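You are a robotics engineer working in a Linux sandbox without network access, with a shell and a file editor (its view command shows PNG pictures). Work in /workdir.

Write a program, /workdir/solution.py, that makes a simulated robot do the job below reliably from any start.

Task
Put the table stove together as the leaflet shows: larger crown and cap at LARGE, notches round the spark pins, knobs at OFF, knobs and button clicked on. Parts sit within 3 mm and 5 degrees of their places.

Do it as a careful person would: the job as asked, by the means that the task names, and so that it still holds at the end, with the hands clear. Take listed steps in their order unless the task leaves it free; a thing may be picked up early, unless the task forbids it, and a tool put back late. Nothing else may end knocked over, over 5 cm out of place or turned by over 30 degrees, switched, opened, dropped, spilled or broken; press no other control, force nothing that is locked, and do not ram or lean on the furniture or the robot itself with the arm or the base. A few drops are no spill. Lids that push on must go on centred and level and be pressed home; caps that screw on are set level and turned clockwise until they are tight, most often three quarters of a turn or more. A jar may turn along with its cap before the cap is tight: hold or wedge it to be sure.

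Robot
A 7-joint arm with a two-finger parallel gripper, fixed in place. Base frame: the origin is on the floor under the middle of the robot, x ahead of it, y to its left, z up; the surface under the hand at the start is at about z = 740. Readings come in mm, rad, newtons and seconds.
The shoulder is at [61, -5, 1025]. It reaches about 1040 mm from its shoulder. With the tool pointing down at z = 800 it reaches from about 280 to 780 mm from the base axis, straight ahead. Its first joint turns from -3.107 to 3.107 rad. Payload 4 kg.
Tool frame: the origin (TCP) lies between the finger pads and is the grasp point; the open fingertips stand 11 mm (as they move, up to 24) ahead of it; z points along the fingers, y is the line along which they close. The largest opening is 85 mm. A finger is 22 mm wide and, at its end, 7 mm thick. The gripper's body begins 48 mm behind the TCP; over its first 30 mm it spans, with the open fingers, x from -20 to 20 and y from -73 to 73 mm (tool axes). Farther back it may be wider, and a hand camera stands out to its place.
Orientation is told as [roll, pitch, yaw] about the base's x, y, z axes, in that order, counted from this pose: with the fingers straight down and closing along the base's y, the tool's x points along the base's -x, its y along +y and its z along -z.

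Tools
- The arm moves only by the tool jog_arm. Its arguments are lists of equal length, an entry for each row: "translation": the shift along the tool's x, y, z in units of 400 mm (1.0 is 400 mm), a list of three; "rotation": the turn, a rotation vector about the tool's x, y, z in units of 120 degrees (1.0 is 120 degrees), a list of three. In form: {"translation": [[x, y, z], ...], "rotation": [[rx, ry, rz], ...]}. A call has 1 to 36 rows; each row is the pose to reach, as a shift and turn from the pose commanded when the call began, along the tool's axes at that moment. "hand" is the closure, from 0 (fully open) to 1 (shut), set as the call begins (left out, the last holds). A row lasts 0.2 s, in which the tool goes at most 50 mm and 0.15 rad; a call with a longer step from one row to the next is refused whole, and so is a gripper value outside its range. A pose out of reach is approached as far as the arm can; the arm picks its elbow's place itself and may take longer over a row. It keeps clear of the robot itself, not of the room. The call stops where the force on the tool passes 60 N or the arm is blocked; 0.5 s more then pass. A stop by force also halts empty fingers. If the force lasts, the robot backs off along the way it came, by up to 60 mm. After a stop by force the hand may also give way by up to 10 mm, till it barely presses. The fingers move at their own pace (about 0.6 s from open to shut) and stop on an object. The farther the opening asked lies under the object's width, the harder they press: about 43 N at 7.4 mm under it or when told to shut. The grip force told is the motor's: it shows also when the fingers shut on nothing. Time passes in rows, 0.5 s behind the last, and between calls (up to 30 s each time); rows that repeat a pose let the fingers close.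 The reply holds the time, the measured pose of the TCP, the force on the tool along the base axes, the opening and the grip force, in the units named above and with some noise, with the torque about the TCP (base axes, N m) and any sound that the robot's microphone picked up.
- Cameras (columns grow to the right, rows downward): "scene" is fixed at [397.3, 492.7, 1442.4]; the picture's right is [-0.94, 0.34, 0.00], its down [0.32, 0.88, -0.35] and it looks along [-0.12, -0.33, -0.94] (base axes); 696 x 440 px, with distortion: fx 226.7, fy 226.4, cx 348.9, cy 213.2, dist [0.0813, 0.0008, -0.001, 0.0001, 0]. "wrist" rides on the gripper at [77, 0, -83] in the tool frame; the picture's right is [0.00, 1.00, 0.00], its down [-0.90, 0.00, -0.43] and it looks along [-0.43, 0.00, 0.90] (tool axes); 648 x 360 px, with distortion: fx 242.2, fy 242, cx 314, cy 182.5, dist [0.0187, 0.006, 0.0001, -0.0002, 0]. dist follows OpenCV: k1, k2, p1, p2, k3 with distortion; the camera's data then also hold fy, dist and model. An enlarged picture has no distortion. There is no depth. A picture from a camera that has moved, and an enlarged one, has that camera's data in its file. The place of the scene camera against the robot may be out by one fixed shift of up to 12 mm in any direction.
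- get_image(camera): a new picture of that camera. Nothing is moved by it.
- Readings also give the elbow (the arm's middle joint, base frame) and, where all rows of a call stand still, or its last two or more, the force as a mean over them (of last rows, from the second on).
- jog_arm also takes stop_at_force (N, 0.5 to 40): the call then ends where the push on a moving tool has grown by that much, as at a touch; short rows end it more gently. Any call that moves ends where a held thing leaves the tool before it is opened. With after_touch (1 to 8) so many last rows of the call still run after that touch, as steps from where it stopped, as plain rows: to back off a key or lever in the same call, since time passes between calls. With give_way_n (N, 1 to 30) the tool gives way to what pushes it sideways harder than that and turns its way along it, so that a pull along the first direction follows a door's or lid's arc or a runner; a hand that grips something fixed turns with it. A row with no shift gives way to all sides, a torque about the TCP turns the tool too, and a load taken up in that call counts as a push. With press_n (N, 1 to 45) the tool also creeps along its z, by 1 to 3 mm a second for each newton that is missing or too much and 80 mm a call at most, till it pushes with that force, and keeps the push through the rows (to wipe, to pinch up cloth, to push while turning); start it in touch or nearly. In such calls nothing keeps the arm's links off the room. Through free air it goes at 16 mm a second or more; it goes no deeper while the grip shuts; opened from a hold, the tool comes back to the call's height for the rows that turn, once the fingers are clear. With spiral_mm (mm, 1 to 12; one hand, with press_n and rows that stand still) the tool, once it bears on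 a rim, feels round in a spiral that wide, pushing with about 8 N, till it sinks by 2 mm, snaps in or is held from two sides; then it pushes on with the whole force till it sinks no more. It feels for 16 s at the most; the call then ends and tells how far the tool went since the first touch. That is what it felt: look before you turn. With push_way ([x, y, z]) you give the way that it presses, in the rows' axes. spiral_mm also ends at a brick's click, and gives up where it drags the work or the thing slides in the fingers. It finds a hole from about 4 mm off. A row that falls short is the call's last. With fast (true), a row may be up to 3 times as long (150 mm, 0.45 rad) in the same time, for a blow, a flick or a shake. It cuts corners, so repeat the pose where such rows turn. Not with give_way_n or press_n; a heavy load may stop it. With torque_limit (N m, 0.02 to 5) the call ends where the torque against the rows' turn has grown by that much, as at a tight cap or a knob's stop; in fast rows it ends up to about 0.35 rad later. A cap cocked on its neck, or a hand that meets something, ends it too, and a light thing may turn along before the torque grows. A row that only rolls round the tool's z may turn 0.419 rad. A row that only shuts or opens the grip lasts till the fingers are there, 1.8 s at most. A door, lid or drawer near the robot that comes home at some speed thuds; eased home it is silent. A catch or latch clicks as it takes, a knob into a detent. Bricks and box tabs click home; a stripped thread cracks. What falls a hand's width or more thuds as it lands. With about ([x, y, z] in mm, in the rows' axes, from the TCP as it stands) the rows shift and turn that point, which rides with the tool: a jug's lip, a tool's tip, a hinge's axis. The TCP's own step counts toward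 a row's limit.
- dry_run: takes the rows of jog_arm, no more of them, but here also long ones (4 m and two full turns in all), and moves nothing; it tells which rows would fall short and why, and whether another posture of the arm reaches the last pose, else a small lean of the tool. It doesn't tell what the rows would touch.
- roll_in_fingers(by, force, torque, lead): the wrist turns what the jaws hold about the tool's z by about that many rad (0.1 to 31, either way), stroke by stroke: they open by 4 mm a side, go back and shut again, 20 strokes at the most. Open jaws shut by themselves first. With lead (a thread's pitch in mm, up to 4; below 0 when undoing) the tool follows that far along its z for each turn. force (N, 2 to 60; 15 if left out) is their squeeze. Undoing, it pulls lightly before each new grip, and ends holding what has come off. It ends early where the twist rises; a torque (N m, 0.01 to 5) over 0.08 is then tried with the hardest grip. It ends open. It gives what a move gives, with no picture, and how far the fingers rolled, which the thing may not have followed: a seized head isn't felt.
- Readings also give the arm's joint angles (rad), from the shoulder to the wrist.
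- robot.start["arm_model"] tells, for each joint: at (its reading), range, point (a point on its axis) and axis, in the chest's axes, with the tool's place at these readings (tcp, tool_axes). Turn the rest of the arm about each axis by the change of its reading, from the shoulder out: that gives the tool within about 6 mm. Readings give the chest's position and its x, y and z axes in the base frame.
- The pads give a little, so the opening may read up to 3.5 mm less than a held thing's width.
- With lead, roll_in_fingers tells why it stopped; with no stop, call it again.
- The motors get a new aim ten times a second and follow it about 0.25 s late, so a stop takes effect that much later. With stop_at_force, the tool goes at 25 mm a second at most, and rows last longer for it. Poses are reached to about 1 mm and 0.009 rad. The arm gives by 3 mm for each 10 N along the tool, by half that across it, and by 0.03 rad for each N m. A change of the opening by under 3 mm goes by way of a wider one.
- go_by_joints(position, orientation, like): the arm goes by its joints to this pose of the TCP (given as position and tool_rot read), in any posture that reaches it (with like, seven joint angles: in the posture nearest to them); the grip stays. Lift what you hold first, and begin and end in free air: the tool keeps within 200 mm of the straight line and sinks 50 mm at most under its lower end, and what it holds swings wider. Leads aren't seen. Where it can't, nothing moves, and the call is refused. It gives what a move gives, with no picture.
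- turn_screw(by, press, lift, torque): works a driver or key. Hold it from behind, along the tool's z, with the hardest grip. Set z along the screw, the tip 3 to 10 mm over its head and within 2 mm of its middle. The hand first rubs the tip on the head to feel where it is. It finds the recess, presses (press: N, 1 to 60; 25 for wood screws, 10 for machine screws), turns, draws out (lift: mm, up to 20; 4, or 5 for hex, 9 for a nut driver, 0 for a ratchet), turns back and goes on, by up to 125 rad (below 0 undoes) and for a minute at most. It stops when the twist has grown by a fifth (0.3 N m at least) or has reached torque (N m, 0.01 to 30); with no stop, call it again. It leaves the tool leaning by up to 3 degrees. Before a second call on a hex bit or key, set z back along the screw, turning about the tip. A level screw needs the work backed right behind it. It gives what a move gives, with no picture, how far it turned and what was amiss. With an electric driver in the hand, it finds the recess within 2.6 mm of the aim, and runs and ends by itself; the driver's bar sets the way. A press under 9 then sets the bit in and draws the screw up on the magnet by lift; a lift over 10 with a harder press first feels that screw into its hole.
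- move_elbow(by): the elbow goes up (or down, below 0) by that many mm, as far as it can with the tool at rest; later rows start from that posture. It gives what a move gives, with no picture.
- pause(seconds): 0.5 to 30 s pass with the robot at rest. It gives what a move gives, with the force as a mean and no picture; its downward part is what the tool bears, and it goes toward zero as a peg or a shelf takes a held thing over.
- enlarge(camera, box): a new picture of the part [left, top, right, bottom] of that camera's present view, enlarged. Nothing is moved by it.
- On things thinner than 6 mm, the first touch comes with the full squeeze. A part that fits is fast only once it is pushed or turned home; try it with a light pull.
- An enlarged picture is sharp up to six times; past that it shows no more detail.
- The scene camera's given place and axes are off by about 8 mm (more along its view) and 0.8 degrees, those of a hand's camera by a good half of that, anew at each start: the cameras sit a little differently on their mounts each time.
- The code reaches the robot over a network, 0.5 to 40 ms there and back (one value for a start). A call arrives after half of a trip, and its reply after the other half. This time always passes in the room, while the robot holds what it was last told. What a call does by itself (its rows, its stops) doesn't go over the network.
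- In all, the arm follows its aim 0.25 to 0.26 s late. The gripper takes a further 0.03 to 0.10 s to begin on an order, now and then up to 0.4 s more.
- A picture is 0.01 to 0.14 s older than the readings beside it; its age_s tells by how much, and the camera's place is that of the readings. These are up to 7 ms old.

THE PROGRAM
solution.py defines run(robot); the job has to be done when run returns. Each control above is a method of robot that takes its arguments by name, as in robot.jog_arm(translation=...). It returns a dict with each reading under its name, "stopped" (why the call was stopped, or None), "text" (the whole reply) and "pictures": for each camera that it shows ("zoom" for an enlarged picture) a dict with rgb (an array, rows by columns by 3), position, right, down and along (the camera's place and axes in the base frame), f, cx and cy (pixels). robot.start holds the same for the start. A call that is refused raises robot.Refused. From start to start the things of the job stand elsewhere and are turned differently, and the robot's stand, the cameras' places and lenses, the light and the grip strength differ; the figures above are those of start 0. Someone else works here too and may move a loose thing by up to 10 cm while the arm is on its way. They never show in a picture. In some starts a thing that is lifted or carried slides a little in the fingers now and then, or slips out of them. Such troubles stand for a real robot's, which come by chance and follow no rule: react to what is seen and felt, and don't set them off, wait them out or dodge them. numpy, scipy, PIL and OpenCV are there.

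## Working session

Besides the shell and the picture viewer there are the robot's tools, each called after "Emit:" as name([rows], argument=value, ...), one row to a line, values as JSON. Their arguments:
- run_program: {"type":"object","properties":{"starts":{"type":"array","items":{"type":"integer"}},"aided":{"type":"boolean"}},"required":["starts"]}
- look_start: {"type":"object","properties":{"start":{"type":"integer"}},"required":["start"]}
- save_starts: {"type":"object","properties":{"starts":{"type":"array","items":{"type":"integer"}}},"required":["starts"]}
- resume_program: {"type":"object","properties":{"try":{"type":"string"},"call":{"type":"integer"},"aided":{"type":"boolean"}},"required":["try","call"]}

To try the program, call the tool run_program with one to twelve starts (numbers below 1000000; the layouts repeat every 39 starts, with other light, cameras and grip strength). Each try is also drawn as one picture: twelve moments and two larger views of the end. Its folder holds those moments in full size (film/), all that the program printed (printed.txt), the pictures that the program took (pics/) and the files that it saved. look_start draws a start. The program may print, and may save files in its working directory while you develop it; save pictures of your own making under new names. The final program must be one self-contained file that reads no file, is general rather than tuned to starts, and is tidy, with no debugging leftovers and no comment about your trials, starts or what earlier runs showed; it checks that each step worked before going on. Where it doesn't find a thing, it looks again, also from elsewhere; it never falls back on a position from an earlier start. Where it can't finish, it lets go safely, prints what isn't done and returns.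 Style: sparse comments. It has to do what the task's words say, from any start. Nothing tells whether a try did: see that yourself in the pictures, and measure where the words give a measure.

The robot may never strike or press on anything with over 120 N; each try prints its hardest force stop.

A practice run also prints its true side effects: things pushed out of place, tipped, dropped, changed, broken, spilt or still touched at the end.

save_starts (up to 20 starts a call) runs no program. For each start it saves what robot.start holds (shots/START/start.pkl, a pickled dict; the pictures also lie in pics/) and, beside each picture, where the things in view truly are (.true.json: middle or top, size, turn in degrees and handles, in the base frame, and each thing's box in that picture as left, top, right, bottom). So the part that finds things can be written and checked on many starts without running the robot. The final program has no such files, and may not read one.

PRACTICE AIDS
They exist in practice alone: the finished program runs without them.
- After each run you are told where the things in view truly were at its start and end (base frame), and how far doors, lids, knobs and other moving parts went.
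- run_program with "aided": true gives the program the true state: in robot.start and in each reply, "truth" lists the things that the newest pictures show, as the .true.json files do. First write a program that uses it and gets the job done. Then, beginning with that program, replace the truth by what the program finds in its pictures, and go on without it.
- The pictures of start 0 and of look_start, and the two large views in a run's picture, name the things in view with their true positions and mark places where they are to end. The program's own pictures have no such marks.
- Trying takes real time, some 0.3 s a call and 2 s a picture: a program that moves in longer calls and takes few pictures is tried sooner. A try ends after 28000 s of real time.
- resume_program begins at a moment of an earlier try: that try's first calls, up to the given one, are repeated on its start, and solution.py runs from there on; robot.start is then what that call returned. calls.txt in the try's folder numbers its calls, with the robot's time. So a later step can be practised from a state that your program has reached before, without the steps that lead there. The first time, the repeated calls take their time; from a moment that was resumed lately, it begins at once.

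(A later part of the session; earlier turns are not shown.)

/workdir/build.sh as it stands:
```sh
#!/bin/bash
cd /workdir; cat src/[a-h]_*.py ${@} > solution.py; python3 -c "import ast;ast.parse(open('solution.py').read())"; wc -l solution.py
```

```bash
cd /workdir && cat src/e_world.py src/f_job.py
```

```text
# ---------------------------------------------------------------- the table and what stands on it

TRAY_FLOOR, TRAY_RIM = 3.7, 11.0
TABLE_END = 640.0       # farther to the side of the stove, there may be a wall
TABLE_EDGE = 200.0      # the table surely goes this far in front of a tray's middle
TRAY_EDGE = joined([straight_line((150 * s, -150, 9), (150 * s, 150, 9), (s, 0, 0), 12) for s in (1, -1)]
                   + [straight_line((-125, 175 * s, 9), (125, 175 * s, 9), (0, s, 0), 12) for s in (1, -1)])
LEAFLET_EDGE = joined([straight_line((210 * s, -96, 0), (210 * s, y, z), (s, 0, 0), 10)
                       for s in (1, -1) for y, z in ((38, 265), (50, 0))]
                      + [straight_line((-210, -96, 0), (210, -96, 0), (0, -1, 0), 16)])


def find_sheet(views, frame, edge, around, within):
    """The pose of a pale tray or leaflet, by its edge against the wood. Searches x, y and turn."""
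    points, outward, _ = edge
    colours = [cv2.GaussianBlur(np.log(view.rgb + np.float32(12)), (0, 0), 0.8) for view in views]
    best, within = np.array(around, float), np.array(within, float)
    for pace, band in ((7.0, 8.0), (2.0, 3.5), (0.7, 2.0)):
        paces = np.array([pace, pace, pace / 250])
        ticks = [b + np.arange(-w, w + 1e-6, p) for b, w, p in zip(best, within, paces)]
        places = box(ticks[0], ticks[1], [0])
        scores = np.zeros((len(ticks[2]), len(places)))
        for row, angle in zip(scores, ticks[2]):
            sides = carry(turn(z=angle), np.stack([points + band * outward, points - band * outward]))
            for view, colour in zip(views, colours):
                pixels = view.project(carry(frame, sides[:, None] + places[:, None]))
                brown = view.pick(colour[..., 0] - colour[..., 2], pixels)
                row += (np.clip(brown[0] - brown[1], -0.4, 0.4) * view.sees(pixels).all(0)).sum(1)
        k, i = np.unravel_index(scores.argmax(), scores.shape)
        best, within = np.r_[places[i, :2], ticks[2][k]], 1.5 * paces
    return frame @ shift(*best[:2]) @ turn(z=best[2]) if scores.max() > 4 else None


def seats_on(stove, side):
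    """The seats in the leaflet's order; side is that of the large burner."""
    pairs = (('large', side), ('small', -side))

    def at(x, y, z, facing=0.0):
        return stove @ shift(x, y, z) @ turn(z=facing)

    seats = [Part(PAN, at(x * BURNER_X, BURNER_Y, 0)) for _, x in pairs]
    seats += [Part(CROWNS[size], at(x * BURNER_X, BURNER_Y, 8.3, -math.pi / 2)) for size, x in pairs]
    seats += [Part(CAPS[size], at(x * BURNER_X, BURNER_Y, 24)) for size, x in pairs]
    seats += [Part(SUPPORT, at(x * BURNER_X, BURNER_Y, 0)) for _, x in pairs]
    seats += [Part(BEZEL, at(x * BURNER_X, CONTROL_Y, 0)) for _, x in pairs]
    seats += [Part(KNOB, at(x * BURNER_X, CONTROL_Y, 5, math.pi / 2)) for _, x in pairs]
    return seats + [Part(BUTTON, at(0, CONTROL_Y, 3))]


def turned(poses, turns=ALL_ROUND):
    return [pose @ turn(z=angle) for pose in poses for angle in turns]


def touches(part):
    """Poses of the shut fingers on the middle of the part's top."""
    top = part.top()
    return [top @ Hold(0, (0, 0, 0), facing, tilt, on_pad=(-11 * np.sign(tilt), 0)).tool
            for facing in ALL_ROUND for tilt in TILTS]


class Move:
    """A part's way to one of the goals.

    Planning fills in the hold, the opening around it, and the tool where the part lies and where it goes.
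    """

    def __init__(self, part, goals):
        self.part, self.goals = part, goals
        self.cost, self.hold, self.opening, self.source, self.target = math.inf, None, None, None, None


class World:
    """What is known to stand where, and how the hand gets on among it."""

    def __init__(self, stove, side):
        self.stove, self.table = stove, raised(stove, -STOVE_HEIGHT)
        self.seats = seats_on(stove, side)
        self.trays, self.leaflet = [], None
        self.loose, self.leads, self.filled = [], [], []
        self.perches, self.snags = [], []       # where bezels were kept; tool poses that the arm failed to get to

    def free_seats(self, kind=None):
        return [seat for seat in self.seats if kind in (None, seat.kind) and seat not in self.filled]

    def known(self, kind):
        return [part for part in self.loose if part.kind is kind]

    def misses(self, kind):
        return len(self.known(kind)) < len(self.free_seats(kind))

    def crown_under(self, seat):
        """The seated crown that a cap in this seat hides, if it is a cap's seat."""
        crowns = [other for other in self.filled if isinstance(other.kind, Crown) and other.apart(seat.pose) < 1]
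        return crowns[0] if crowns and isinstance(seat.kind, Cap) else None

    def seat_of(self, part):
        """The free seat in which the part lies true, if any."""
        for seat in self.free_seats(part.kind):
            miss = difference(seat.pose, part.pose)
            askew = part.kind.period and abs(wrap(miss[5], part.kind.period)) > 0.05
            if length(miss[:2]) < 2 and abs(miss[2]) < 2.2 and lean(part.pose) < 0.06 and not askew:
                return seat
        return None

    def on_table(self, place):
        x, y, _ = np.abs(local(self.stove, place) + [0, 10, 0])
        return x > 220 or y > 130

    def screen(self, part):
        """The piece of the stove's plate that may hide some of the part, if that lies low beside it."""
        if not self.on_table(part.middle) or part.top()[2, 3] > self.stove[2, 3] + 7:
            return None
        near = local(self.stove, part.middle) + box((-120, 120), (-120, 120), (0,))
        return carry(self.stove, np.clip(near, (-220, -140, 0), (220, 120, 0)))

    def floor(self, place):
        """The height of the stove's plate, the tray or the table under the place."""
        if not self.on_table(place):
            return self.stove[2, 3]
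        on_tray = any(np.all(np.abs(local(tray, place)[:2]) < (150, 175)) for tray in self.trays)
        return self.table[2, 3] + TRAY_FLOOR * on_tray

    def astray(self, part):
        """Whether the part leans, or lies on the stove or on another thing."""
        height = part.place[2] - self.floor(part.place) - part.kind.perch
        return not self.on_table(part.place) or height > 5 or lean(part.pose) > 0.12

    def allows(self, part, without):
        """Whether the part can lie so: not deep in the table and, if toppled, not in the middle of something."""
        return (part.corners()[:, 2].min() > self.table[2, 3] - 10
                and not (part.toppled and any(block.gap(part.middle) < 0 for block in self.blocks(without))))

    def note(self, part):
        """Takes in a loose part, in place of any of its kind that was known at its place."""
        self.loose = [old for old in self.loose if old.kind is not part.kind or old.apart(part.pose) > 8] + [part]

    def update(self, seen):
        """Takes in the parts of one view. A new one stands for an unseen one of its kind nearby."""
        for part in [part for part in seen if part not in self.loose]:
            same = [old for old in self.known(part.kind) if old not in seen]
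            stale = min(same, key=lambda old: old.apart(part.pose), default=None)
            if stale and stale.apart(part.pose) < 130:
                self.loose.remove(stale)
            self.note(part)
            if part.kind.perch and abs(part.place[2] - self.table[2, 3] - TRAY_FLOOR - part.kind.perch) < 3:
                self.perches.append(shift(*part.place) @ turn(z=heading(self.stove)))

    def unseat(self, seat):
        """Takes the part in the seat for a loose one."""
        self.filled = [other for other in self.filled if other is not seat]
        self.note(Part(seat.kind, seat.pose))

    def forget(self, part):
        self.loose = [other for other in self.loose if other is not part]
        self.leads = [lead for lead in self.leads if lead.kind is not part.kind or lead.apart(part.pose) > 10]

    def blocks(self, without=None):
        stove = self.stove
        blocks = [Block(self.table, 2000, 0, 0), Block(stove @ shift(0, -10), (221, 131), 0, 2),
                  Block(stove @ shift(145, 120), (8, 22), -10), Block(shift(*SHOULDER), 70, 100)]
        blocks += [Block(stove @ shift(side * (TABLE_END + 500)), (500, 2000), 2000, 0) for side in (1, -1)]
        blocks += [Block(stove @ shift(x, CONTROL_Y), 4, 16.5) for x in (-BURNER_X, 0, BURNER_X)]
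        for x in (-BURNER_X, BURNER_X):
            burner = stove @ shift(x, BURNER_Y)
            blocks += [Block(burner, 28, 4), Block(burner, 19, 16), Block(burner @ shift(0, -24), 2.5, 26)]
        for tray in self.trays:
            blocks += [Block(tray, (151, 176), TRAY_RIM, 16, 7), Block(tray, (150, 175), TRAY_FLOOR, 16)]
        blocks += [Block(perch, (12, 20), 0, 0) for perch in self.perches]
        # Till the leaflet has been seen, the hand keeps out of the whole room behind the stove.
        slope, half = (self.table @ shift(0, 260), 330) if self.leaflet is None else (self.leaflet, 216)
        blocks += [Block(slope @ shift(0, y / 2), (half, 102 - y / 2), min(2 * y + 34, 270), 0)
                   for y in range(0, 134, 17)]
        return blocks + [block for part in self.loose + self.filled if part is not without for block in part.blocks()]

    def gaps(self, tools, points, without=None):
        """For each pose, the gaps between its points and each obstacle nearby."""
        points, middle = carry_each(tools, points), np.mean(tools, 0)[:3, 3]
        reach = np.linalg.norm(points[..., :2] - middle[:2], axis=2).max() + 30
        return np.array([block.gap(points).min(1) for block in self.blocks(without)
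                         if block.gap(middle * [1, 1, 0]) < reach]).T

    def lifts(self, tools, points):
        """How far each pose has to rise for its points to clear what is near, and loose parts wherever they are."""
        tallest = max((seat.kind.perch + seat.kind.height for seat in self.free_seats()), default=0)
        blocks = self.blocks() + [Block(self.table, 2000, TRAY_FLOOR + tallest, 0)]
        points = carry_each(tools, points)
        return 15 - np.min([np.where(side < 25, height, math.inf).min(1)
                            for side, height in (block.offsets(points) for block in blocks)], 0)

    def costs(self, tools, width, opening, without):
        """How awkward each of the tool poses is: infinitely, if it is out of reach or meets something."""
        costs = np.full(len(tools), math.inf)
        good = [k for k, tool in enumerate(tools)
                if tool[2, 2] < -0.35 and reachable(tool) and reachable(raised(tool, 50))]
        if good:
            gaps = self.gaps([tools[k] for k in good], hand_points(width, opening), without)
            costs[good] = np.where(gaps < 0.5, math.inf, np.maximum(0, 10 - gaps) ** 2 / 4).sum(1)
        for k in np.flatnonzero(costs < math.inf):
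            tool = tools[k]
            costs[k] += abs(posture(tool)[6]) + 12 * (1 + tool[2, 2]) + 40 * max(0, 0.35 - wrist_bend(tool))
            costs[k] += sum(30 + 30 * (tool[:3, 2] @ snag[:3, 2] > 0.98) for snag in self.snags
                            if length((tool - snag)[:2, 3]) < 20 and abs(tool[:3, 1] @ snag[:3, 1]) > 0.8)
        return costs

    def best_tool(self, poses, hold, opening, without=None):
        """The cost and the pose of the tool that best holds a part at one of the poses."""
        tools = [pose @ hold.tool for pose in poses]
        costs = self.costs(tools, hold.width, opening, without)
        return (costs.min(), tools[costs.argmin()]) if tools else (math.inf, None)

    def plan(self, part, goals):
        """The best move of the part to one of the goals, or None."""
        move, kind = Move(part, goals), part.kind
        sides = turned([part.pose], ALL_ROUND if part.toppled else kind.turns())
        for hold in sorted(kind.righting if part.toppled else kind.holds, key=lambda hold: hold.cost):
            for spare, extra in ((12, 0), (7, 6)):
                cost, opening = hold.cost + extra, hold.width + spare
                if cost < move.cost:
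                    here, source = self.best_tool(sides, hold, opening, part)
                    if cost + here < move.cost:
                        ends = [raised(goal, 0 if self.on_table(goal[:3, 3]) else hold.short) for goal in goals]
                        there, target = self.best_tool(ends, hold.release, opening, part)
                        if cost + here + there < move.cost:
                            move.cost, move.hold, move.opening = cost + here + there, hold, opening
                            move.source, move.target = source, target
        return move if move.hold else None

    def plan_touch(self, part):
        tools = touches(part)
        costs = self.costs([raised(tool, 5) for tool in tools], 0, 0, None)
        if costs.min() == math.inf:
            raise Trouble(f'the fingers cannot get at the {part.kind.name}')
        return tools[costs.argmin()]

    def plan_drag(self, part):
        """A pose of the shut fingers on the part, and a shift after which it can be gripped; or None."""
        spots = self.free_spots(part)
        rim = circle(part.kind.radius + 2, part.corners()[:, 2].min() + 4, 72) + part.middle * [1, 1, 0]
        tools = touches(part)
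        costs = self.costs(tools, 0, 0, part)
        for distance in (20, 35, 60, 100):
            options = []
            for way in (shift(*point) for point in circle(distance, 0, 12)):
                moved = Part(part.kind, way @ part.pose)
                path = [shift(*way[:3, 3] * t) for t in np.arange(10, distance + 1, 5) / distance]
                room = self.gaps(path, rim, part).min()
                if room > 0 and all(local(tray, moved.middle)[1] > -TABLE_EDGE for tray in self.trays):
                    both = costs + self.costs([way @ tool for tool in tools], 0, 0, part)
                    move = self.plan(moved, spots) if both.min() < math.inf else None
                    if move:
                        options.append((move.cost + both.min(), tools[both.argmin()], way))
            if options:
                return min(options, key=lambda option: option[0])[1:]
        return None

    def free_spots(self, part):
        """Level poses on the trays, well within reach, with the most room around them."""
        places = np.array([carry(tray, box(range(-120, 121, 15), range(-150, 151, 15), [TRAY_FLOOR]))
                           for tray in self.trays]).reshape(-1, 3)
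        radii = np.linalg.norm((places - SHOULDER)[:, :2], axis=1)
        room = np.min([block.gap(places - [0, 0, 1]) for block in self.blocks(part)
                       if block.pose[2, 3] + block.top > self.table[2, 3] + TRAY_FLOOR + 1], 0)
        spots = []
        for k in np.argsort(-room):
            if (330 < radii[k] < 640 and room[k] > 0.75 * part.kind.radius + 10
                    and all(length(places[k] - spot[:3, 3]) > 90 for spot in spots)):
                spots.append(shift(*places[k]))
        return turned(spots[:6 if part.toppled else 1])


# ---------------------------------------------------------------- finding things

TABLE_HEIGHT = 740.0
CRUISE = 66.0           # height over the stove's plate that clears everything on it
SURE, LIKELY = 0.58, 0.4    # scores of a fit in an enlarged picture


class Scout:
    """Moves about over the table and keeps the world up to date."""
    STOVE_VIEWS = ((0, 40, 0, 0.1), (-130, 20, 1.57, 0), (-100, 20, 1.57, 0.6), (-110, 50, 0, -0.3),
                   (110, 50, 0, 0.45), (100, 20, -1.57, 0.6), (130, 20, -1.57, 0))
    TABLE_VIEWS = ((420, 130), (400, -120), (0, -170), (-400, -120), (-420, 130))
    STRAY_VIEWS = ((110, 20), (240, 20), (220, -140), (-110, 20), (-240, 20), (-220, -140))

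    def __init__(self, arm):
        self.arm, self.eye = arm, Eye(arm)
        self.world = None

    def find_stove(self):
        """Finds the stove, calibrates the camera on it and returns the views."""
        for distance, bearing in itertools.product((380, 460), (0.45, 0.0, 0.9, -0.5)):
            middle = SHOULDER * [1, 1, 0] + carry(turn(z=bearing), [470, 0, TABLE_HEIGHT + STOVE_HEIGHT])
            self.arm.settle(next(self.eye.viewpoints(middle, distance)))
            stove = stove_from_rings(ring_places(self.eye.picture(), middle))[0]
            if stove is None:
                continue
            views, back = [], heading(stove) + math.pi / 2
            for x, y, facing, slant in self.STOVE_VIEWS:
                tool = next(self.eye.viewpoints(carry(stove, [x, y, 0]), 280, back + facing, slant), None)
                if tool is not None:
                    self.arm.sweep([tool])
                    views.append(self.eye.picture())
            found = calibrate(views, stove)
            if found:
                self.eye.mount, stove = found
                self.world = World(stove, large_side(views, stove))
                return views
        raise Stuck('the stove was not found')

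    def get_bearings(self):
        """Finds the stove, the trays, the leaflet and the parts that show at a glance."""
        stove_views, views = self.find_stove(), []
        world = self.world
        for aside in (0.0, 0.8):
            for x, y in self.TABLE_VIEWS:
                self.look_at(carry(world.table, [x, y, 0]), 350, aside=aside)
                views.append(self.eye.picture())
                self.scan(views[-1])
            trays = [find_sheet(views, world.table, TRAY_EDGE, (x, 0, 0), (63, 84, 0.112)) for x in (-400, 400)]
            world.trays = [tray for tray in trays if tray is not None]
            world.leaflet = find_sheet(stove_views + views, world.table, LEAFLET_EDGE, (0, 320, 0), (140, 98, 0.196))
            if len(world.trays) == len(trays) and world.leaflet is not None:
                return

    def high_way(self, goal, points):
        """Poses over everything; if need be, nearer to the stove's middle, away from leaflet and walls."""
        stove = self.world.stove

        def aloft(tool):
            return raised(tool, max(0, stove[2, 3] + CRUISE - carry(tool, points)[:, 2].min()))

        def drawn_in(tool, side, back):
            x, y, _ = local(stove, tool[:3, 3])
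            return shift(*stove[:3, :2] @ [np.clip(x, -side, side) - x, min(y, back) - y]) @ tool

        def room(goals):
            rows = [row for row in self.arm.route(goals) if row[2, 3] > min(up[2, 3], down[2, 3]) - 1]
            return min(15, self.world.gaps(rows, points).min())

        up, down = aloft(self.arm.aim), aloft(goal)
        ways = [[up, down]]
        if room(ways[0]) < 15:
            ways += [[up, drawn_in(up, side, back), drawn_in(down, side, back), down]
                     for side in (math.inf, 250, 100) for back in (math.inf, 20)]
        return max(ways, key=room)

    def low_way(self, goal, points):
        """Poses just over what is passed, from which a load cannot fall far; None where something tall is near."""
        tools = np.array([self.arm.aim] + self.arm.route([goal], pace=10))
        lifts = self.world.lifts(tools, points)
        lifts[[0, -1]] = np.maximum(lifts[[0, -1]], 0)
        along = np.r_[0, np.linalg.norm(np.diff(tools[:, :2, 3], axis=0), axis=1).cumsum()]
        heights = (tools[:, 2, 3] + lifts - np.abs(along - along[:, None])).max(1)      # ramps of 45 degrees
        way = [within_reach(raised(tool, height - tool[2, 3])) for tool, height in zip(tools, heights)]
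        bottoms = carry_each(way, points)[..., 2].min(1)
        clear = self.world.gaps(way, points).min() > 15
        return way if clear and bottoms.max() < self.world.stove[2, 3] + CRUISE + 15 else None

    def travel(self, goal, cargo=None):
        points, way = hand_points(self.arm.opening, self.arm.opening), None
        if cargo is not None:
            points = np.r_[points, cargo]
            way = self.low_way(goal, points)
        try:
            for leg in (way[:1], way, [goal]) if way else (self.high_way(goal, points) + [goal],):
                self.arm.sweep(leg)
        except Trouble:
            if 'left the tool' not in str(self.arm.stopped):
                self.world.snags.append(goal)
            raise

    def untwist(self):
        """Brings the empty arm back into its usual posture, high over the stove."""
        arm = self.arm
        home = next(self.eye.viewpoints(carry(self.world.stove, [0, -40, 0]), 380))
        arm.line(within_reach(raised(arm.aim, max(0, home[2, 3] - arm.aim[2, 3]))))
        arm.follow(arm.route([home]))
        arm.settle(home)

    def look_at(self, target, distance, slant=0.0, aside=0.0):
        if self.arm.twisted():
            self.untwist()
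        hand = hand_points(self.arm.opening, self.arm.opening)
        for extra, more in itertools.product((0, 60), (0, 0.6, -0.6, 1.2, -1.2)):
            for tool in self.eye.viewpoints(target, distance + extra, azimuth(target) + aside + more, slant):
                if self.world.gaps([tool], hand).min() > 25:
                    self.travel(tool)
                    return
        raise Trouble('there is no room to look')

    def close_up(self, part, margin=10.0):
        view, screen = self.eye.picture(part.corners(), margin), self.world.screen(part)
        if screen is not None:
            view.hide(screen)
        return view

    def examine(self, part):
        """What an enlarged picture shows of this kind at the part's place."""
        views = [self.close_up(part)]
        fit = part.kind.recognise(views, part.pose)
        return Part(part.kind, fit.pose, fit.score, views)

    def study(self, part):
        """The stray part that pictures from three sides show near this one, or None."""
        kind, views = part.kind, []
        for slant, aside in ((0, 0), (-0.45, 1.1), (-0.45, -1.1)):
            self.look_at(part.place, 200 + kind.radius, slant, aside)
            views.append(self.close_up(part, 25))
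        fit = kind.recognise_stray(views, part.pose)
        found = Part(kind, fit.pose, fit.score, views)
        least = 0.55 if found.toppled else kind.plain + 0.15
        if isinstance(kind, Cap) and any(found.apart(seat.pose) < 10 for seat in self.world.free_seats(kind)):
            least -= 0.15       # it shows poorly over the black drip pan
        return found if fit.score > least and self.world.allows(found, part) else None

    def scan(self, view):
        """Takes in the parts that the view shows lying level on the table."""
        world = self.world
        middle = np.r_[view.eye[:2], world.table[2, 3] + 2.5]
        hints = [hint for kind in KINDS if world.free_seats(kind) for hint in kind.hints(view, middle, 300)
                 if world.on_table(hint.place)]
        seen = []
        for hint in sorted(hints, key=lambda hint: -hint.score):
            known = [part for part in world.known(hint.kind) if part.apart(hint.pose) < 8]
            if known:
                seen += known
            elif not any(part.apart(hint.pose) < 0.6 * part.kind.radius for part in seen if part.kind is not SUPPORT):
                found = self.examine(hint)
                if found.score > SURE:
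                    seen.append(found)
                elif found.score > LIKELY:
                    world.leads.append(found)
        world.update(seen)

    def find_stray(self, kind, view, place):
        """Takes in and returns a part of this kind near the place, however it lies."""
        world = self.world
        others = [part for part in world.loose + world.filled if part.kind is kind]
        known = others + [part for part in world.loose if part.kind is not SUPPORT]
        hints = [seat for seat in world.free_seats(kind) if length((seat.place - place)[:2]) < 150]
        middle = np.r_[place[:2], world.table[2, 3] + 3]
        for hint in sorted(kind.stray_hints(view, middle, 220), key=lambda hint: -hint.score):
            height = hint.corners()[:, 2].min() - world.floor(hint.middle)
            if (-12 < height < (30 if world.on_table(hint.middle) else 50)
                    and not any(view.covers(part.middle, hint.middle, 0.4 * kind.radius) for part in known)
                    and all(length(other.middle - hint.middle) > 15 for other in hints)):
                hints.append(hint)
        fits = [kind.recognise_stray([self.close_up(hint, 25)], hint.pose) for hint in hints[:8]]
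        leads = [Part(kind, fit.pose, fit.score) for fit in fits if fit.score > kind.plain]
        for lead in sorted(leads, key=lambda lead: 0.2 * lead.toppled - lead.score)[:4]:
            found = self.study(lead)
            if found and all(part.apart(found.pose) > 5 for part in others):
                world.note(found)
                return found
        return None

    def search(self, kind, place, aside=0.0):
        """Takes in what lies around the place; if one of this kind is still missing, returns any stray one."""
        self.look_at(np.r_[place[:2], self.world.floor(place)], 310, aside=aside)
        view = self.eye.picture()
        self.scan(view)
        return self.find_stray(kind, view, place) if self.world.misses(kind) else None

    def sight(self, part):
        """The part as a fresh, close look shows it, or None if it is no longer there."""
        world = self.world
        if world.astray(part):
            found = self.study(part)
        else:
            self.look_at(part.place, 200 + part.kind.radius)
            found = self.examine(part)
            if found.score < SURE:
                found = self.study(found) if found.score > LIKELY else None
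        world.forget(part)
        if found:
            world.note(found)
        return found

    def locate(self, seat):
        """A loose part for the seat, just seen. One that lies astray may be in the way, and comes first."""
        world, kind = self.world, seat.kind
        places = [carry(world.table, [x, y, 0]) for x, y in self.TABLE_VIEWS + self.STRAY_VIEWS]
        places = sorted(places + [seat.place], key=lambda place: length((place - seat.place)[:2]))
        searches = itertools.product((0.0, 0.8, -0.8), places)
        for _ in range(3 * len(places)):
            parts = world.known(kind) or [lead for lead in world.leads if lead.kind is kind]
            if parts:
                part = min(parts, key=lambda part: (not world.astray(part), part.apart(seat.pose)))
                found = self.sight(part) or self.search(kind, part.place)
                world.forget(part)
            else:
                aside, place = next(searches)
                found = self.search(kind, place, aside)
            if found:
                return found
        raise Stuck(f'no {kind.name} was found')
```

```bash
cd /workdir && cat src/g_fit.py; cat src/x_drop.py
```

```text
# ---------------------------------------------------------------- handling

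HOVER = 34.0
SQUEEZE = 13.0          # an opening this far under a part's width gives the hardest grip
ATTEMPTS = 16


class Load:
    """A part in the fingers: its pose in the tool frame, and that pose as the camera saw it."""

    def __init__(self, move, in_tool):
        self.move, self.kind, self.shape, self.width = move, move.part.kind, move.part.shape, move.hold.width
        self.axes = np.linalg.inv(move.hold.tool @ in_tool) @ move.hold.axes
        self.goal = move.target @ np.linalg.inv(move.source) @ move.part.pose
        self.in_tool, self.seen, self.swell = in_tool, in_tool, None

    @property
    def tool(self):
        return np.linalg.inv(self.in_tool)

    def corners(self):
        return carry(self.in_tool, self.shape.corners)

    def bulk(self):
        """Points all over a box around the load."""
        half = np.abs(self.shape.corners[:, :2]).max()
        ticks = np.linspace(-half, half, 2 + int(half / 12))
        return carry(self.in_tool, box(ticks, ticks, (0, self.kind.height)))

    def fit(self, view, guess, slack, search):
        fit = Fit(self.shape, view.tool @ guess, [view], slack, search, self.swell, self.axes)
        fit.in_tool = np.linalg.inv(view.tool) @ fit.pose
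        return fit

    def refit(self, view, lifted=True):
        """The part's pose after it may have slid down, turned or swung between the pads."""
        sway, swing, spin = self.kind.sway, self.kind.swing, 0.05 * bool(self.kind.period)
        fits = [self.fit(view, self.seen, [3, 0.3, 3, sway, angle, spin], 4) for angle in (0, swing)]
        fits.append(self.fit(view, self.seen, [1, 0.3, 1, 0.01, 0, spin / 2], 1.5))
        if lifted and max(fit.score for fit in fits) < 0.5:
            fits += [self.fit(view, np.linalg.inv(view.tool) @ raised(view.tool @ self.seen, -drop),
                              [4, 0.3, 4, sway, 2 * swing, spin], 7) for drop in (0, 5, 10)]
        return plainest([fit for fit in fits if fit.sight >= 0.6 * fits[2].sight])


class Fitter:
    """Takes the parts one by one and seats them."""

    def __init__(self, robot):
        self.arm = Arm(robot)
        self.scout = Scout(self.arm)
        self.eye = self.scout.eye
        self.load = None
        self.shaken = set()     # filled seats near which something has gone wrong

    @property
    def world(self):
        return self.scout.world

    def rise(self, height):
        self.arm.line(within_reach(raised(self.arm.aim, height)), pace=15)

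    def holding(self):
        return self.load is not None and self.arm.opening > self.load.width - 3

    def check_grip(self):
        if not self.holding():
            raise Trouble(f'the {self.load.kind.name} slipped out of the fingers')

    def clicked(self):
        return [sound for sound in self.arm.sounds if sound in ('snap', 'pop')][-1:] == ['snap']

    def view_load(self, load):
        return self.eye.picture(carry(self.arm.pose, load.corners()), 6)

    def snag(self, move, reason):
        """The trouble at a part, which is to be gripped otherwise the next time."""
        self.world.snags.append(move.source)
        return Trouble(f'the {move.part.kind.name} {reason}')

    def measure(self, part):
        """Measures the part from one more place, as level if it is nearly so; returns whether it is still there."""
        kind, view = part.kind, self.scout.close_up(part)
        spin = 0.05 * bool(kind.period)
        free = Fit(part.shape, part.pose, [*part.views, view], [2, 2, 4, 0.05, 0.05, spin], 2.5)
        fits = [free if part.toppled else Fit(kind.shape, free.pose, [view], [1, 1, 0, 0, 0, spin], 1.5)]
        for rest in {self.world.floor(part.place) + perch for perch in (0, kind.perch)}:
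            if abs(free.pose[2, 3] - rest) < 3 and not part.toppled:
                level = shift(*Part(kind, free.pose).middle[:2], rest) @ turn(z=heading(free.pose))
                rank = 0 if lean(free.pose) < 2.5 / kind.radius else len(fits)
                fits.insert(rank, Fit(kind.shape, level, [view], [2, 2, 0.2, 0, 0, spin], 2))
        fit = plainest(fits, 0.15)
        if fit.score >= kind.plain:
            part.pose = fit.pose
        return fit.score >= kind.plain

    def approach(self, move):
        """Goes over the part and returns the move, planned anew if the part lies otherwise than it seemed."""
        part = move.part
        for _ in range(3):
            seemed = part.pose
            self.arm.grip(move.opening)
            self.scout.travel(raised(move.source, 50))
            if not self.measure(part):
                raise self.snag(move, 'is not where it was seen')
            if extent(difference(seemed, part.pose)) < 4.5:
                move.source = part.pose @ np.linalg.inv(seemed) @ move.source
                return move
            move = self.world.plan(part, move.goals)
            if move is None:
                break
        raise Trouble(f'the {part.kind.name} does not lie as it seemed')

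    def pick(self, move):
        move = self.approach(move)
        arm, part, kind = self.arm, move.part, move.part.kind
        arm.line(raised(move.source, 45), rest=1)
        arm.line(move.source, pace=5, stop_at_force=4)
        if arm.pose[2, 3] > move.source[2, 3] + 2.5:
            raise self.snag(move, 'has something in the way')
        arm.grip(move.hold.width - SQUEEZE)
        load = Load(move, np.linalg.inv(arm.pose) @ part.pose)
        view = self.view_load(load)
        fit = load.fit(view, load.in_tool, [0.5, 2, 0.3, kind.sway, 0.005, 0.05 * bool(kind.period)], 3)
        if abs(arm.opening - load.width) > 2.5 or fit.score < 0.15:
            arm.grip(move.opening)
            raise self.snag(move, 'is not between the fingers')
        load.in_tool, load.seen, load.swell = fit.in_tool, fit.in_tool, fit.swell
        load.seen = load.refit(view, lifted=False).in_tool
        self.load = load
        self.world.forget(part)

    def check_load(self):
        """Measures the load anew. It has slid if it is neither as it looked nor as it was taken."""
        self.check_grip()
        load = self.load
        fit = load.refit(self.view_load(load))
        change = min((difference(before, fit.in_tool) for before in (load.seen, load.in_tool)), key=extent)
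        if fit.score > 0.35 and extent(change) > 1:
            load.in_tool, load.seen = load.in_tool @ step(change), fit.in_tool

    def bring(self, goal):
        """Carries the load over the goal and lowers it till it touches."""
        arm, load = self.arm, self.load
        self.rise(30)
        self.check_grip()
        self.scout.travel(raised(goal @ load.tool, HOVER), load.bulk())
        self.check_load()
        tool = goal @ load.tool
        arm.line(raised(tool, HOVER - 4), rest=1)
        arm.line(raised(tool, min(0, load.move.hold.short - 2.5)), pace=3, stop_at_force=6)
        self.check_grip()

    def work_home(self, goal):
        """Presses and rubs the load into its seat; returns whether it got there."""
        arm, load = self.arm, self.load

        def proud():
            return (arm.pose @ load.in_tool)[2, 3] - goal[2, 3]

        if proud() > 1.5:
            self.check_load()
        if 1.5 < proud() < 4:
            arm.press(8)
        if 2.2 < proud() < 12 and not isinstance(load.kind, Cap):     # rubbing a cap would turn its crown
            arm.press(12, rows=4, spiral_mm=3)
        if load.kind.clicks and proud() < 4:
            for force in (14, 22, 32):
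                arm.press(force)
                if self.clicked():
                    break
        arm.ease_off()
        return proud() < 3 and (self.clicked() or not load.kind.clicks)

    def let_go(self):
        self.arm.grip(self.load.move.opening)
        self.load = None
        self.rise(45)

    def touch(self, tool, depth):
        """Lowers the shut fingers to the pose and that much farther; returns whether they met something."""
        self.arm.grip(0)
        self.scout.travel(raised(tool, 25))
        return not self.arm.line(raised(tool, -depth), pace=3, stop_at_force=3)

    def looks_seated(self, seat):
        kind, view = seat.kind, self.eye.picture(seat.corners())
        slack = [1.5, 1.5, *((0, 0, 0) if kind.felt else (3, 0.04, 0.04)), 0.1 * bool(kind.period)]
        fits = (Fit(face, seat.pose, [view], slack, 3) for face in kind.faces())
        return any(fit.score > kind.plain and kind.tone(view, fit.pose) >= 0.8 * kind.contrast
                   and length(fit.change[:2]) < 2.8 and fit.change[2] < 2.5 and abs(fit.change[5]) < 0.06
                   and lean(kind.turned_as_seen(view, fit.pose)) < TOPPLED for fit in fits)

    def feels_seated(self, seat):
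        """Whether the part's top is at the right height, for a kind that has to be felt."""
        if not seat.kind.felt:
            return True
        tool = self.world.plan_touch(seat)
        self.touch(tool, 2)
        self.arm.press(4, rows=4)
        proud = self.arm.pose[2, 3] - tool[2, 3]
        self.rise(30)
        return abs(proud) < 1.5

    def is_seated(self, seat):
        return self.looks_seated(seat) and self.feels_seated(seat)

    def put_down(self, goal):
        self.bring(goal)
        self.world.note(Part(self.load.kind, self.arm.pose @ self.load.in_tool))
        self.let_go()

    def set_aside(self):
        """Puts the load down where there is room, or else where it came from."""
        world, load = self.world, self.load
        spots = world.free_spots(Part(load.kind, self.arm.pose @ load.in_tool))
        cost, tool = world.best_tool([raised(spot, 2) for spot in spots], load, load.move.opening)
        self.put_down((tool if cost < math.inf else load.move.source) @ load.in_tool)

    def make_way(self, part, most):
        """Moves the part to a free spot if that costs less than most; returns whether it did."""
        move = self.world.plan(part, self.world.free_spots(part))
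        if move is None or move.cost >= most:
            return False
        self.pick(move)
        self.put_down(self.load.goal)
        return True

    def drag(self, part):
        """Draws the part along under the shut fingers to where it can be gripped."""
        self.world.forget(part)
        found = self.world.plan_drag(part)
        self.world.note(part)
        if found is None:
            raise Trouble(f'the {part.kind.name} cannot be gripped where it lies')
        tool, way = found
        if not self.touch(tool, 0.7 * part.kind.height):
            raise Trouble(f'the {part.kind.name} has moved')
        self.arm.press(5, rows=15, way=way[:3, 3])
        part.pose = way @ part.pose
        self.rise(30)

    def free(self, part):
        """Moves one of the neighbours that may keep the fingers from the part, or else the part."""
        others = [other for other in self.world.loose if other is not part
                  and part.apart(other.pose) < part.kind.radius + other.kind.radius + 25]
        for other in sorted(others, key=lambda other: part.apart(other.pose) - other.kind.radius):
            other = self.scout.sight(other)
            if other is None or self.make_way(other, math.inf):
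                return
        self.drag(part)

    def reopen(self, crown, cap):
        """Has a crown that may have been turned seen to anew, once the cap is off it."""
        if cap.apart(crown.pose) > 1.5 * cap.kind.radius:
            self.shaken.remove(crown)
            self.world.unseat(crown)
        elif not self.make_way(cap, math.inf):
            self.free(cap)

    def fill(self, seat):
        """Seats a part, or does what has to be done before it can be."""
        world, kind = self.world, seat.kind
        part = self.scout.locate(seat)
        if world.crown_under(seat) in self.shaken:
            self.reopen(world.crown_under(seat), part)
            return
        home = world.seat_of(part)
        if home and not kind.clicks and self.feels_seated(home):
            world.forget(part)
            world.filled.append(home)
            return
        move = None if part.toppled else world.plan(part, turned([seat.pose], kind.turns()))
        cost = move.cost if move else math.inf
        if cost > 45 and self.make_way(part, cost - 25):
            return
        if move is None:
            self.free(part)
            return
        self.pick(move)
        goal = self.load.goal
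        for _ in range(3):
            self.arm.sounds.clear()
            self.bring(goal)
            if self.work_home(goal):
                break
        else:
            raise Trouble(f'the {kind.name} does not go home')
        self.let_go()
        if not self.is_seated(seat) or kind.clicks and not self.clicked():
            world.unseat(seat)
            raise Trouble(f'the {kind.name} does not sit right')
        world.filled.append(seat)

    def recover(self, kind):
        """Frees the hand after a trouble, and looks at what has changed under it."""
        place, load = self.arm.pose[:3, 3], self.load
        self.shaken.update(seat for seat in self.world.filled if seat.apart(self.arm.pose) < 150)
        if self.holding():
            self.set_aside()
            if not self.world.filled:
                self.scout.get_bearings()       # the bare stove may have been moved
        self.load = None
        self.rise(20)
        self.scout.search(load.kind if load else kind, place)
        if load and self.world.misses(load.kind):
            self.scout.search(load.kind, load.move.part.place)

    def fill_next(self):
        """Keeps at it till one more seat is filled."""
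        done, troubled = len(self.world.filled), False
        kind = self.world.free_seats()[0].kind
        for _ in range(ATTEMPTS):
            try:
                if troubled:
                    self.recover(kind)
                troubled = False
                self.fill(self.world.free_seats()[0])
            except Trouble as trouble:
                print(f'Trying again: {trouble}.')
                troubled = True
            if len(self.world.filled) > done:
                return
        raise Stuck(f'the {kind.name} could not be seated')

    def assemble(self):
        while self.world.free_seats():
            self.fill_next()

    def inspect(self):
        """Looks once more at the parts that lie on top, and notes the seats that are not right."""
        for seat in list(self.world.filled):
            if not seat.kind.covered:
                self.scout.look_at(seat.place, 200 + seat.kind.radius)
                if not self.is_seated(seat):
                    self.world.unseat(seat)

    def step_back(self):
        self.scout.look_at(self.world.stove[:3, 3], 350)

    def work(self):
        for stage in (self.scout.get_bearings, self.assemble, self.inspect, self.assemble, self.step_back):
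            try:
                stage()
            except Trouble as trouble:
                print(f'Trying again: {trouble}.')
                self.rise(50)
                stage()

    def withdraw(self):
        """Puts down what is held and lifts the hand clear."""
        if self.holding():
            try:
                self.set_aside()
            except (Trouble, self.arm.robot.Refused):
                self.arm.line(raised(self.arm.aim, -200), pace=5, stop_at_force=5)
                self.let_go()
        self.rise(100)


def run(robot):
    fitter = Fitter(robot)
    try:
        fitter.work()
        print('The stove is put together.')
    except Exception as reason:     # whatever it was, the hand has to end empty and clear
        fitter.withdraw()
        left = [seat.kind.name for seat in fitter.world.free_seats()] if fitter.world else ['all parts']
        print(f'Stopped: {reason}. Not in place: {", ".join(left) or "nothing"}.')


import random
DROPS = []
def truth_of(kind, place):
    ts = [t for t in TRUTH if 'size' in t and t['name'].split()[-1] == kind.name.split()[-1] and (kind.name.split()[0] not in ('large', 'small') or t['name'].split()[0] == kind.name.split()[0])]
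    return min(ts, key=lambda t: length(place[:2] - t['centre'][:2]), default=None)
class Dropper(Fitter):
    drops = 0
    def bring(self, goal):
        if self.drops <= 0: return super().bring(goal)
        self.drops -= 1
        arm, load = self.arm, self.load
        self.rise(30)
        legs = []
        arm.sweep = legs.append
        try: self.scout.travel(raised(goal @ load.tool, HOVER), load.bulk())
        finally: del arm.sweep
        if len(legs) > 1: arm.sweep(legs[0])
        rows = arm.route([g for leg in legs[len(legs) > 1:] for g in leg]); n = min(len(rows), int(len(rows) * random.uniform(0.0, 1.08)) + 1)
        if not arm.follow(rows[:n]): raise Trouble('real slip')
        self.at = arm.pose @ load.in_tool
        arm.follow(rows[n:n + 3] + [rows[min(n + 2, len(rows) - 1)]] * 4, hand=max(0, 1 - (load.width + 25) / 85))
        self.rise(25); arm.grip(0)
        raise Trouble('DROP')
    def recover(self, kind):
        super().recover(kind)
        if getattr(self, 'at', None) is not None:
            t, world = truth_of(kind, self.at[:3, 3]), self.world
            if t: log('>>> DROP', kind.name, 'from', local(world.stove, self.at[:3, 3]).round(), 'to', local(world.stove, t['centre']).round(), 'tilt', t['tilt'], 'call', CALLS[0])
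            self.at = None
    def fill_next(self):
        seat = self.world.free_seats()[0]
        if not self.world.filled: random.seed(int(abs(self.arm.joints.sum()) * 1e4) + 1)
        self.drops = random.random() < CHANCE.get(seat.kind.name.split()[-1], 0)
        super().fill_next()
CHANCE = dict(pan=.3, crown=.5, cap=.6, support=.3, bezel=.9, knob=.7, button=1)
Fitter = Dropper
```

```bash
cd /workdir && ./build.sh && python3 lint.py; awk 'length > 120' solution.py | wc -l; grep -n "open(\|truth\|TRUTH" solution.py; grep '>>>' runs/043_start165/log.txt | cut -c1-220 | head -60
```

```text
1996 solution.py
unused local find_sheet row 1142
unused def run
unused local turned_as_seen view 872
0
1880:    def reopen(self, crown, cap):
1893:            self.reopen(world.crown_under(seat), part)
>>> search knob bezel misses
>>> TOPPLE knob bezel right 78 (227, -94) to [228. -93. -35.] tilt 73 call 111
>>> filled knob bezel 130
>>> search knob bezel misses
>>> search knob bezel misses
>>> search knob bezel misses
>>> search knob bezel misses
>>> search knob bezel misses
>>> search knob bezel misses
>>> search knob bezel stray
>>> topple failed the knob bezel slipped out of the fingers
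>>> search knob bezel stray
>>> put down leaning 17 call 348
>>> filled knob bezel 375
>>> Stopped: done. Not in place: drip pan, drip pan, large crown, small crown, large cap, small cap, pan support, pan support, knob, knob, spark button.
```

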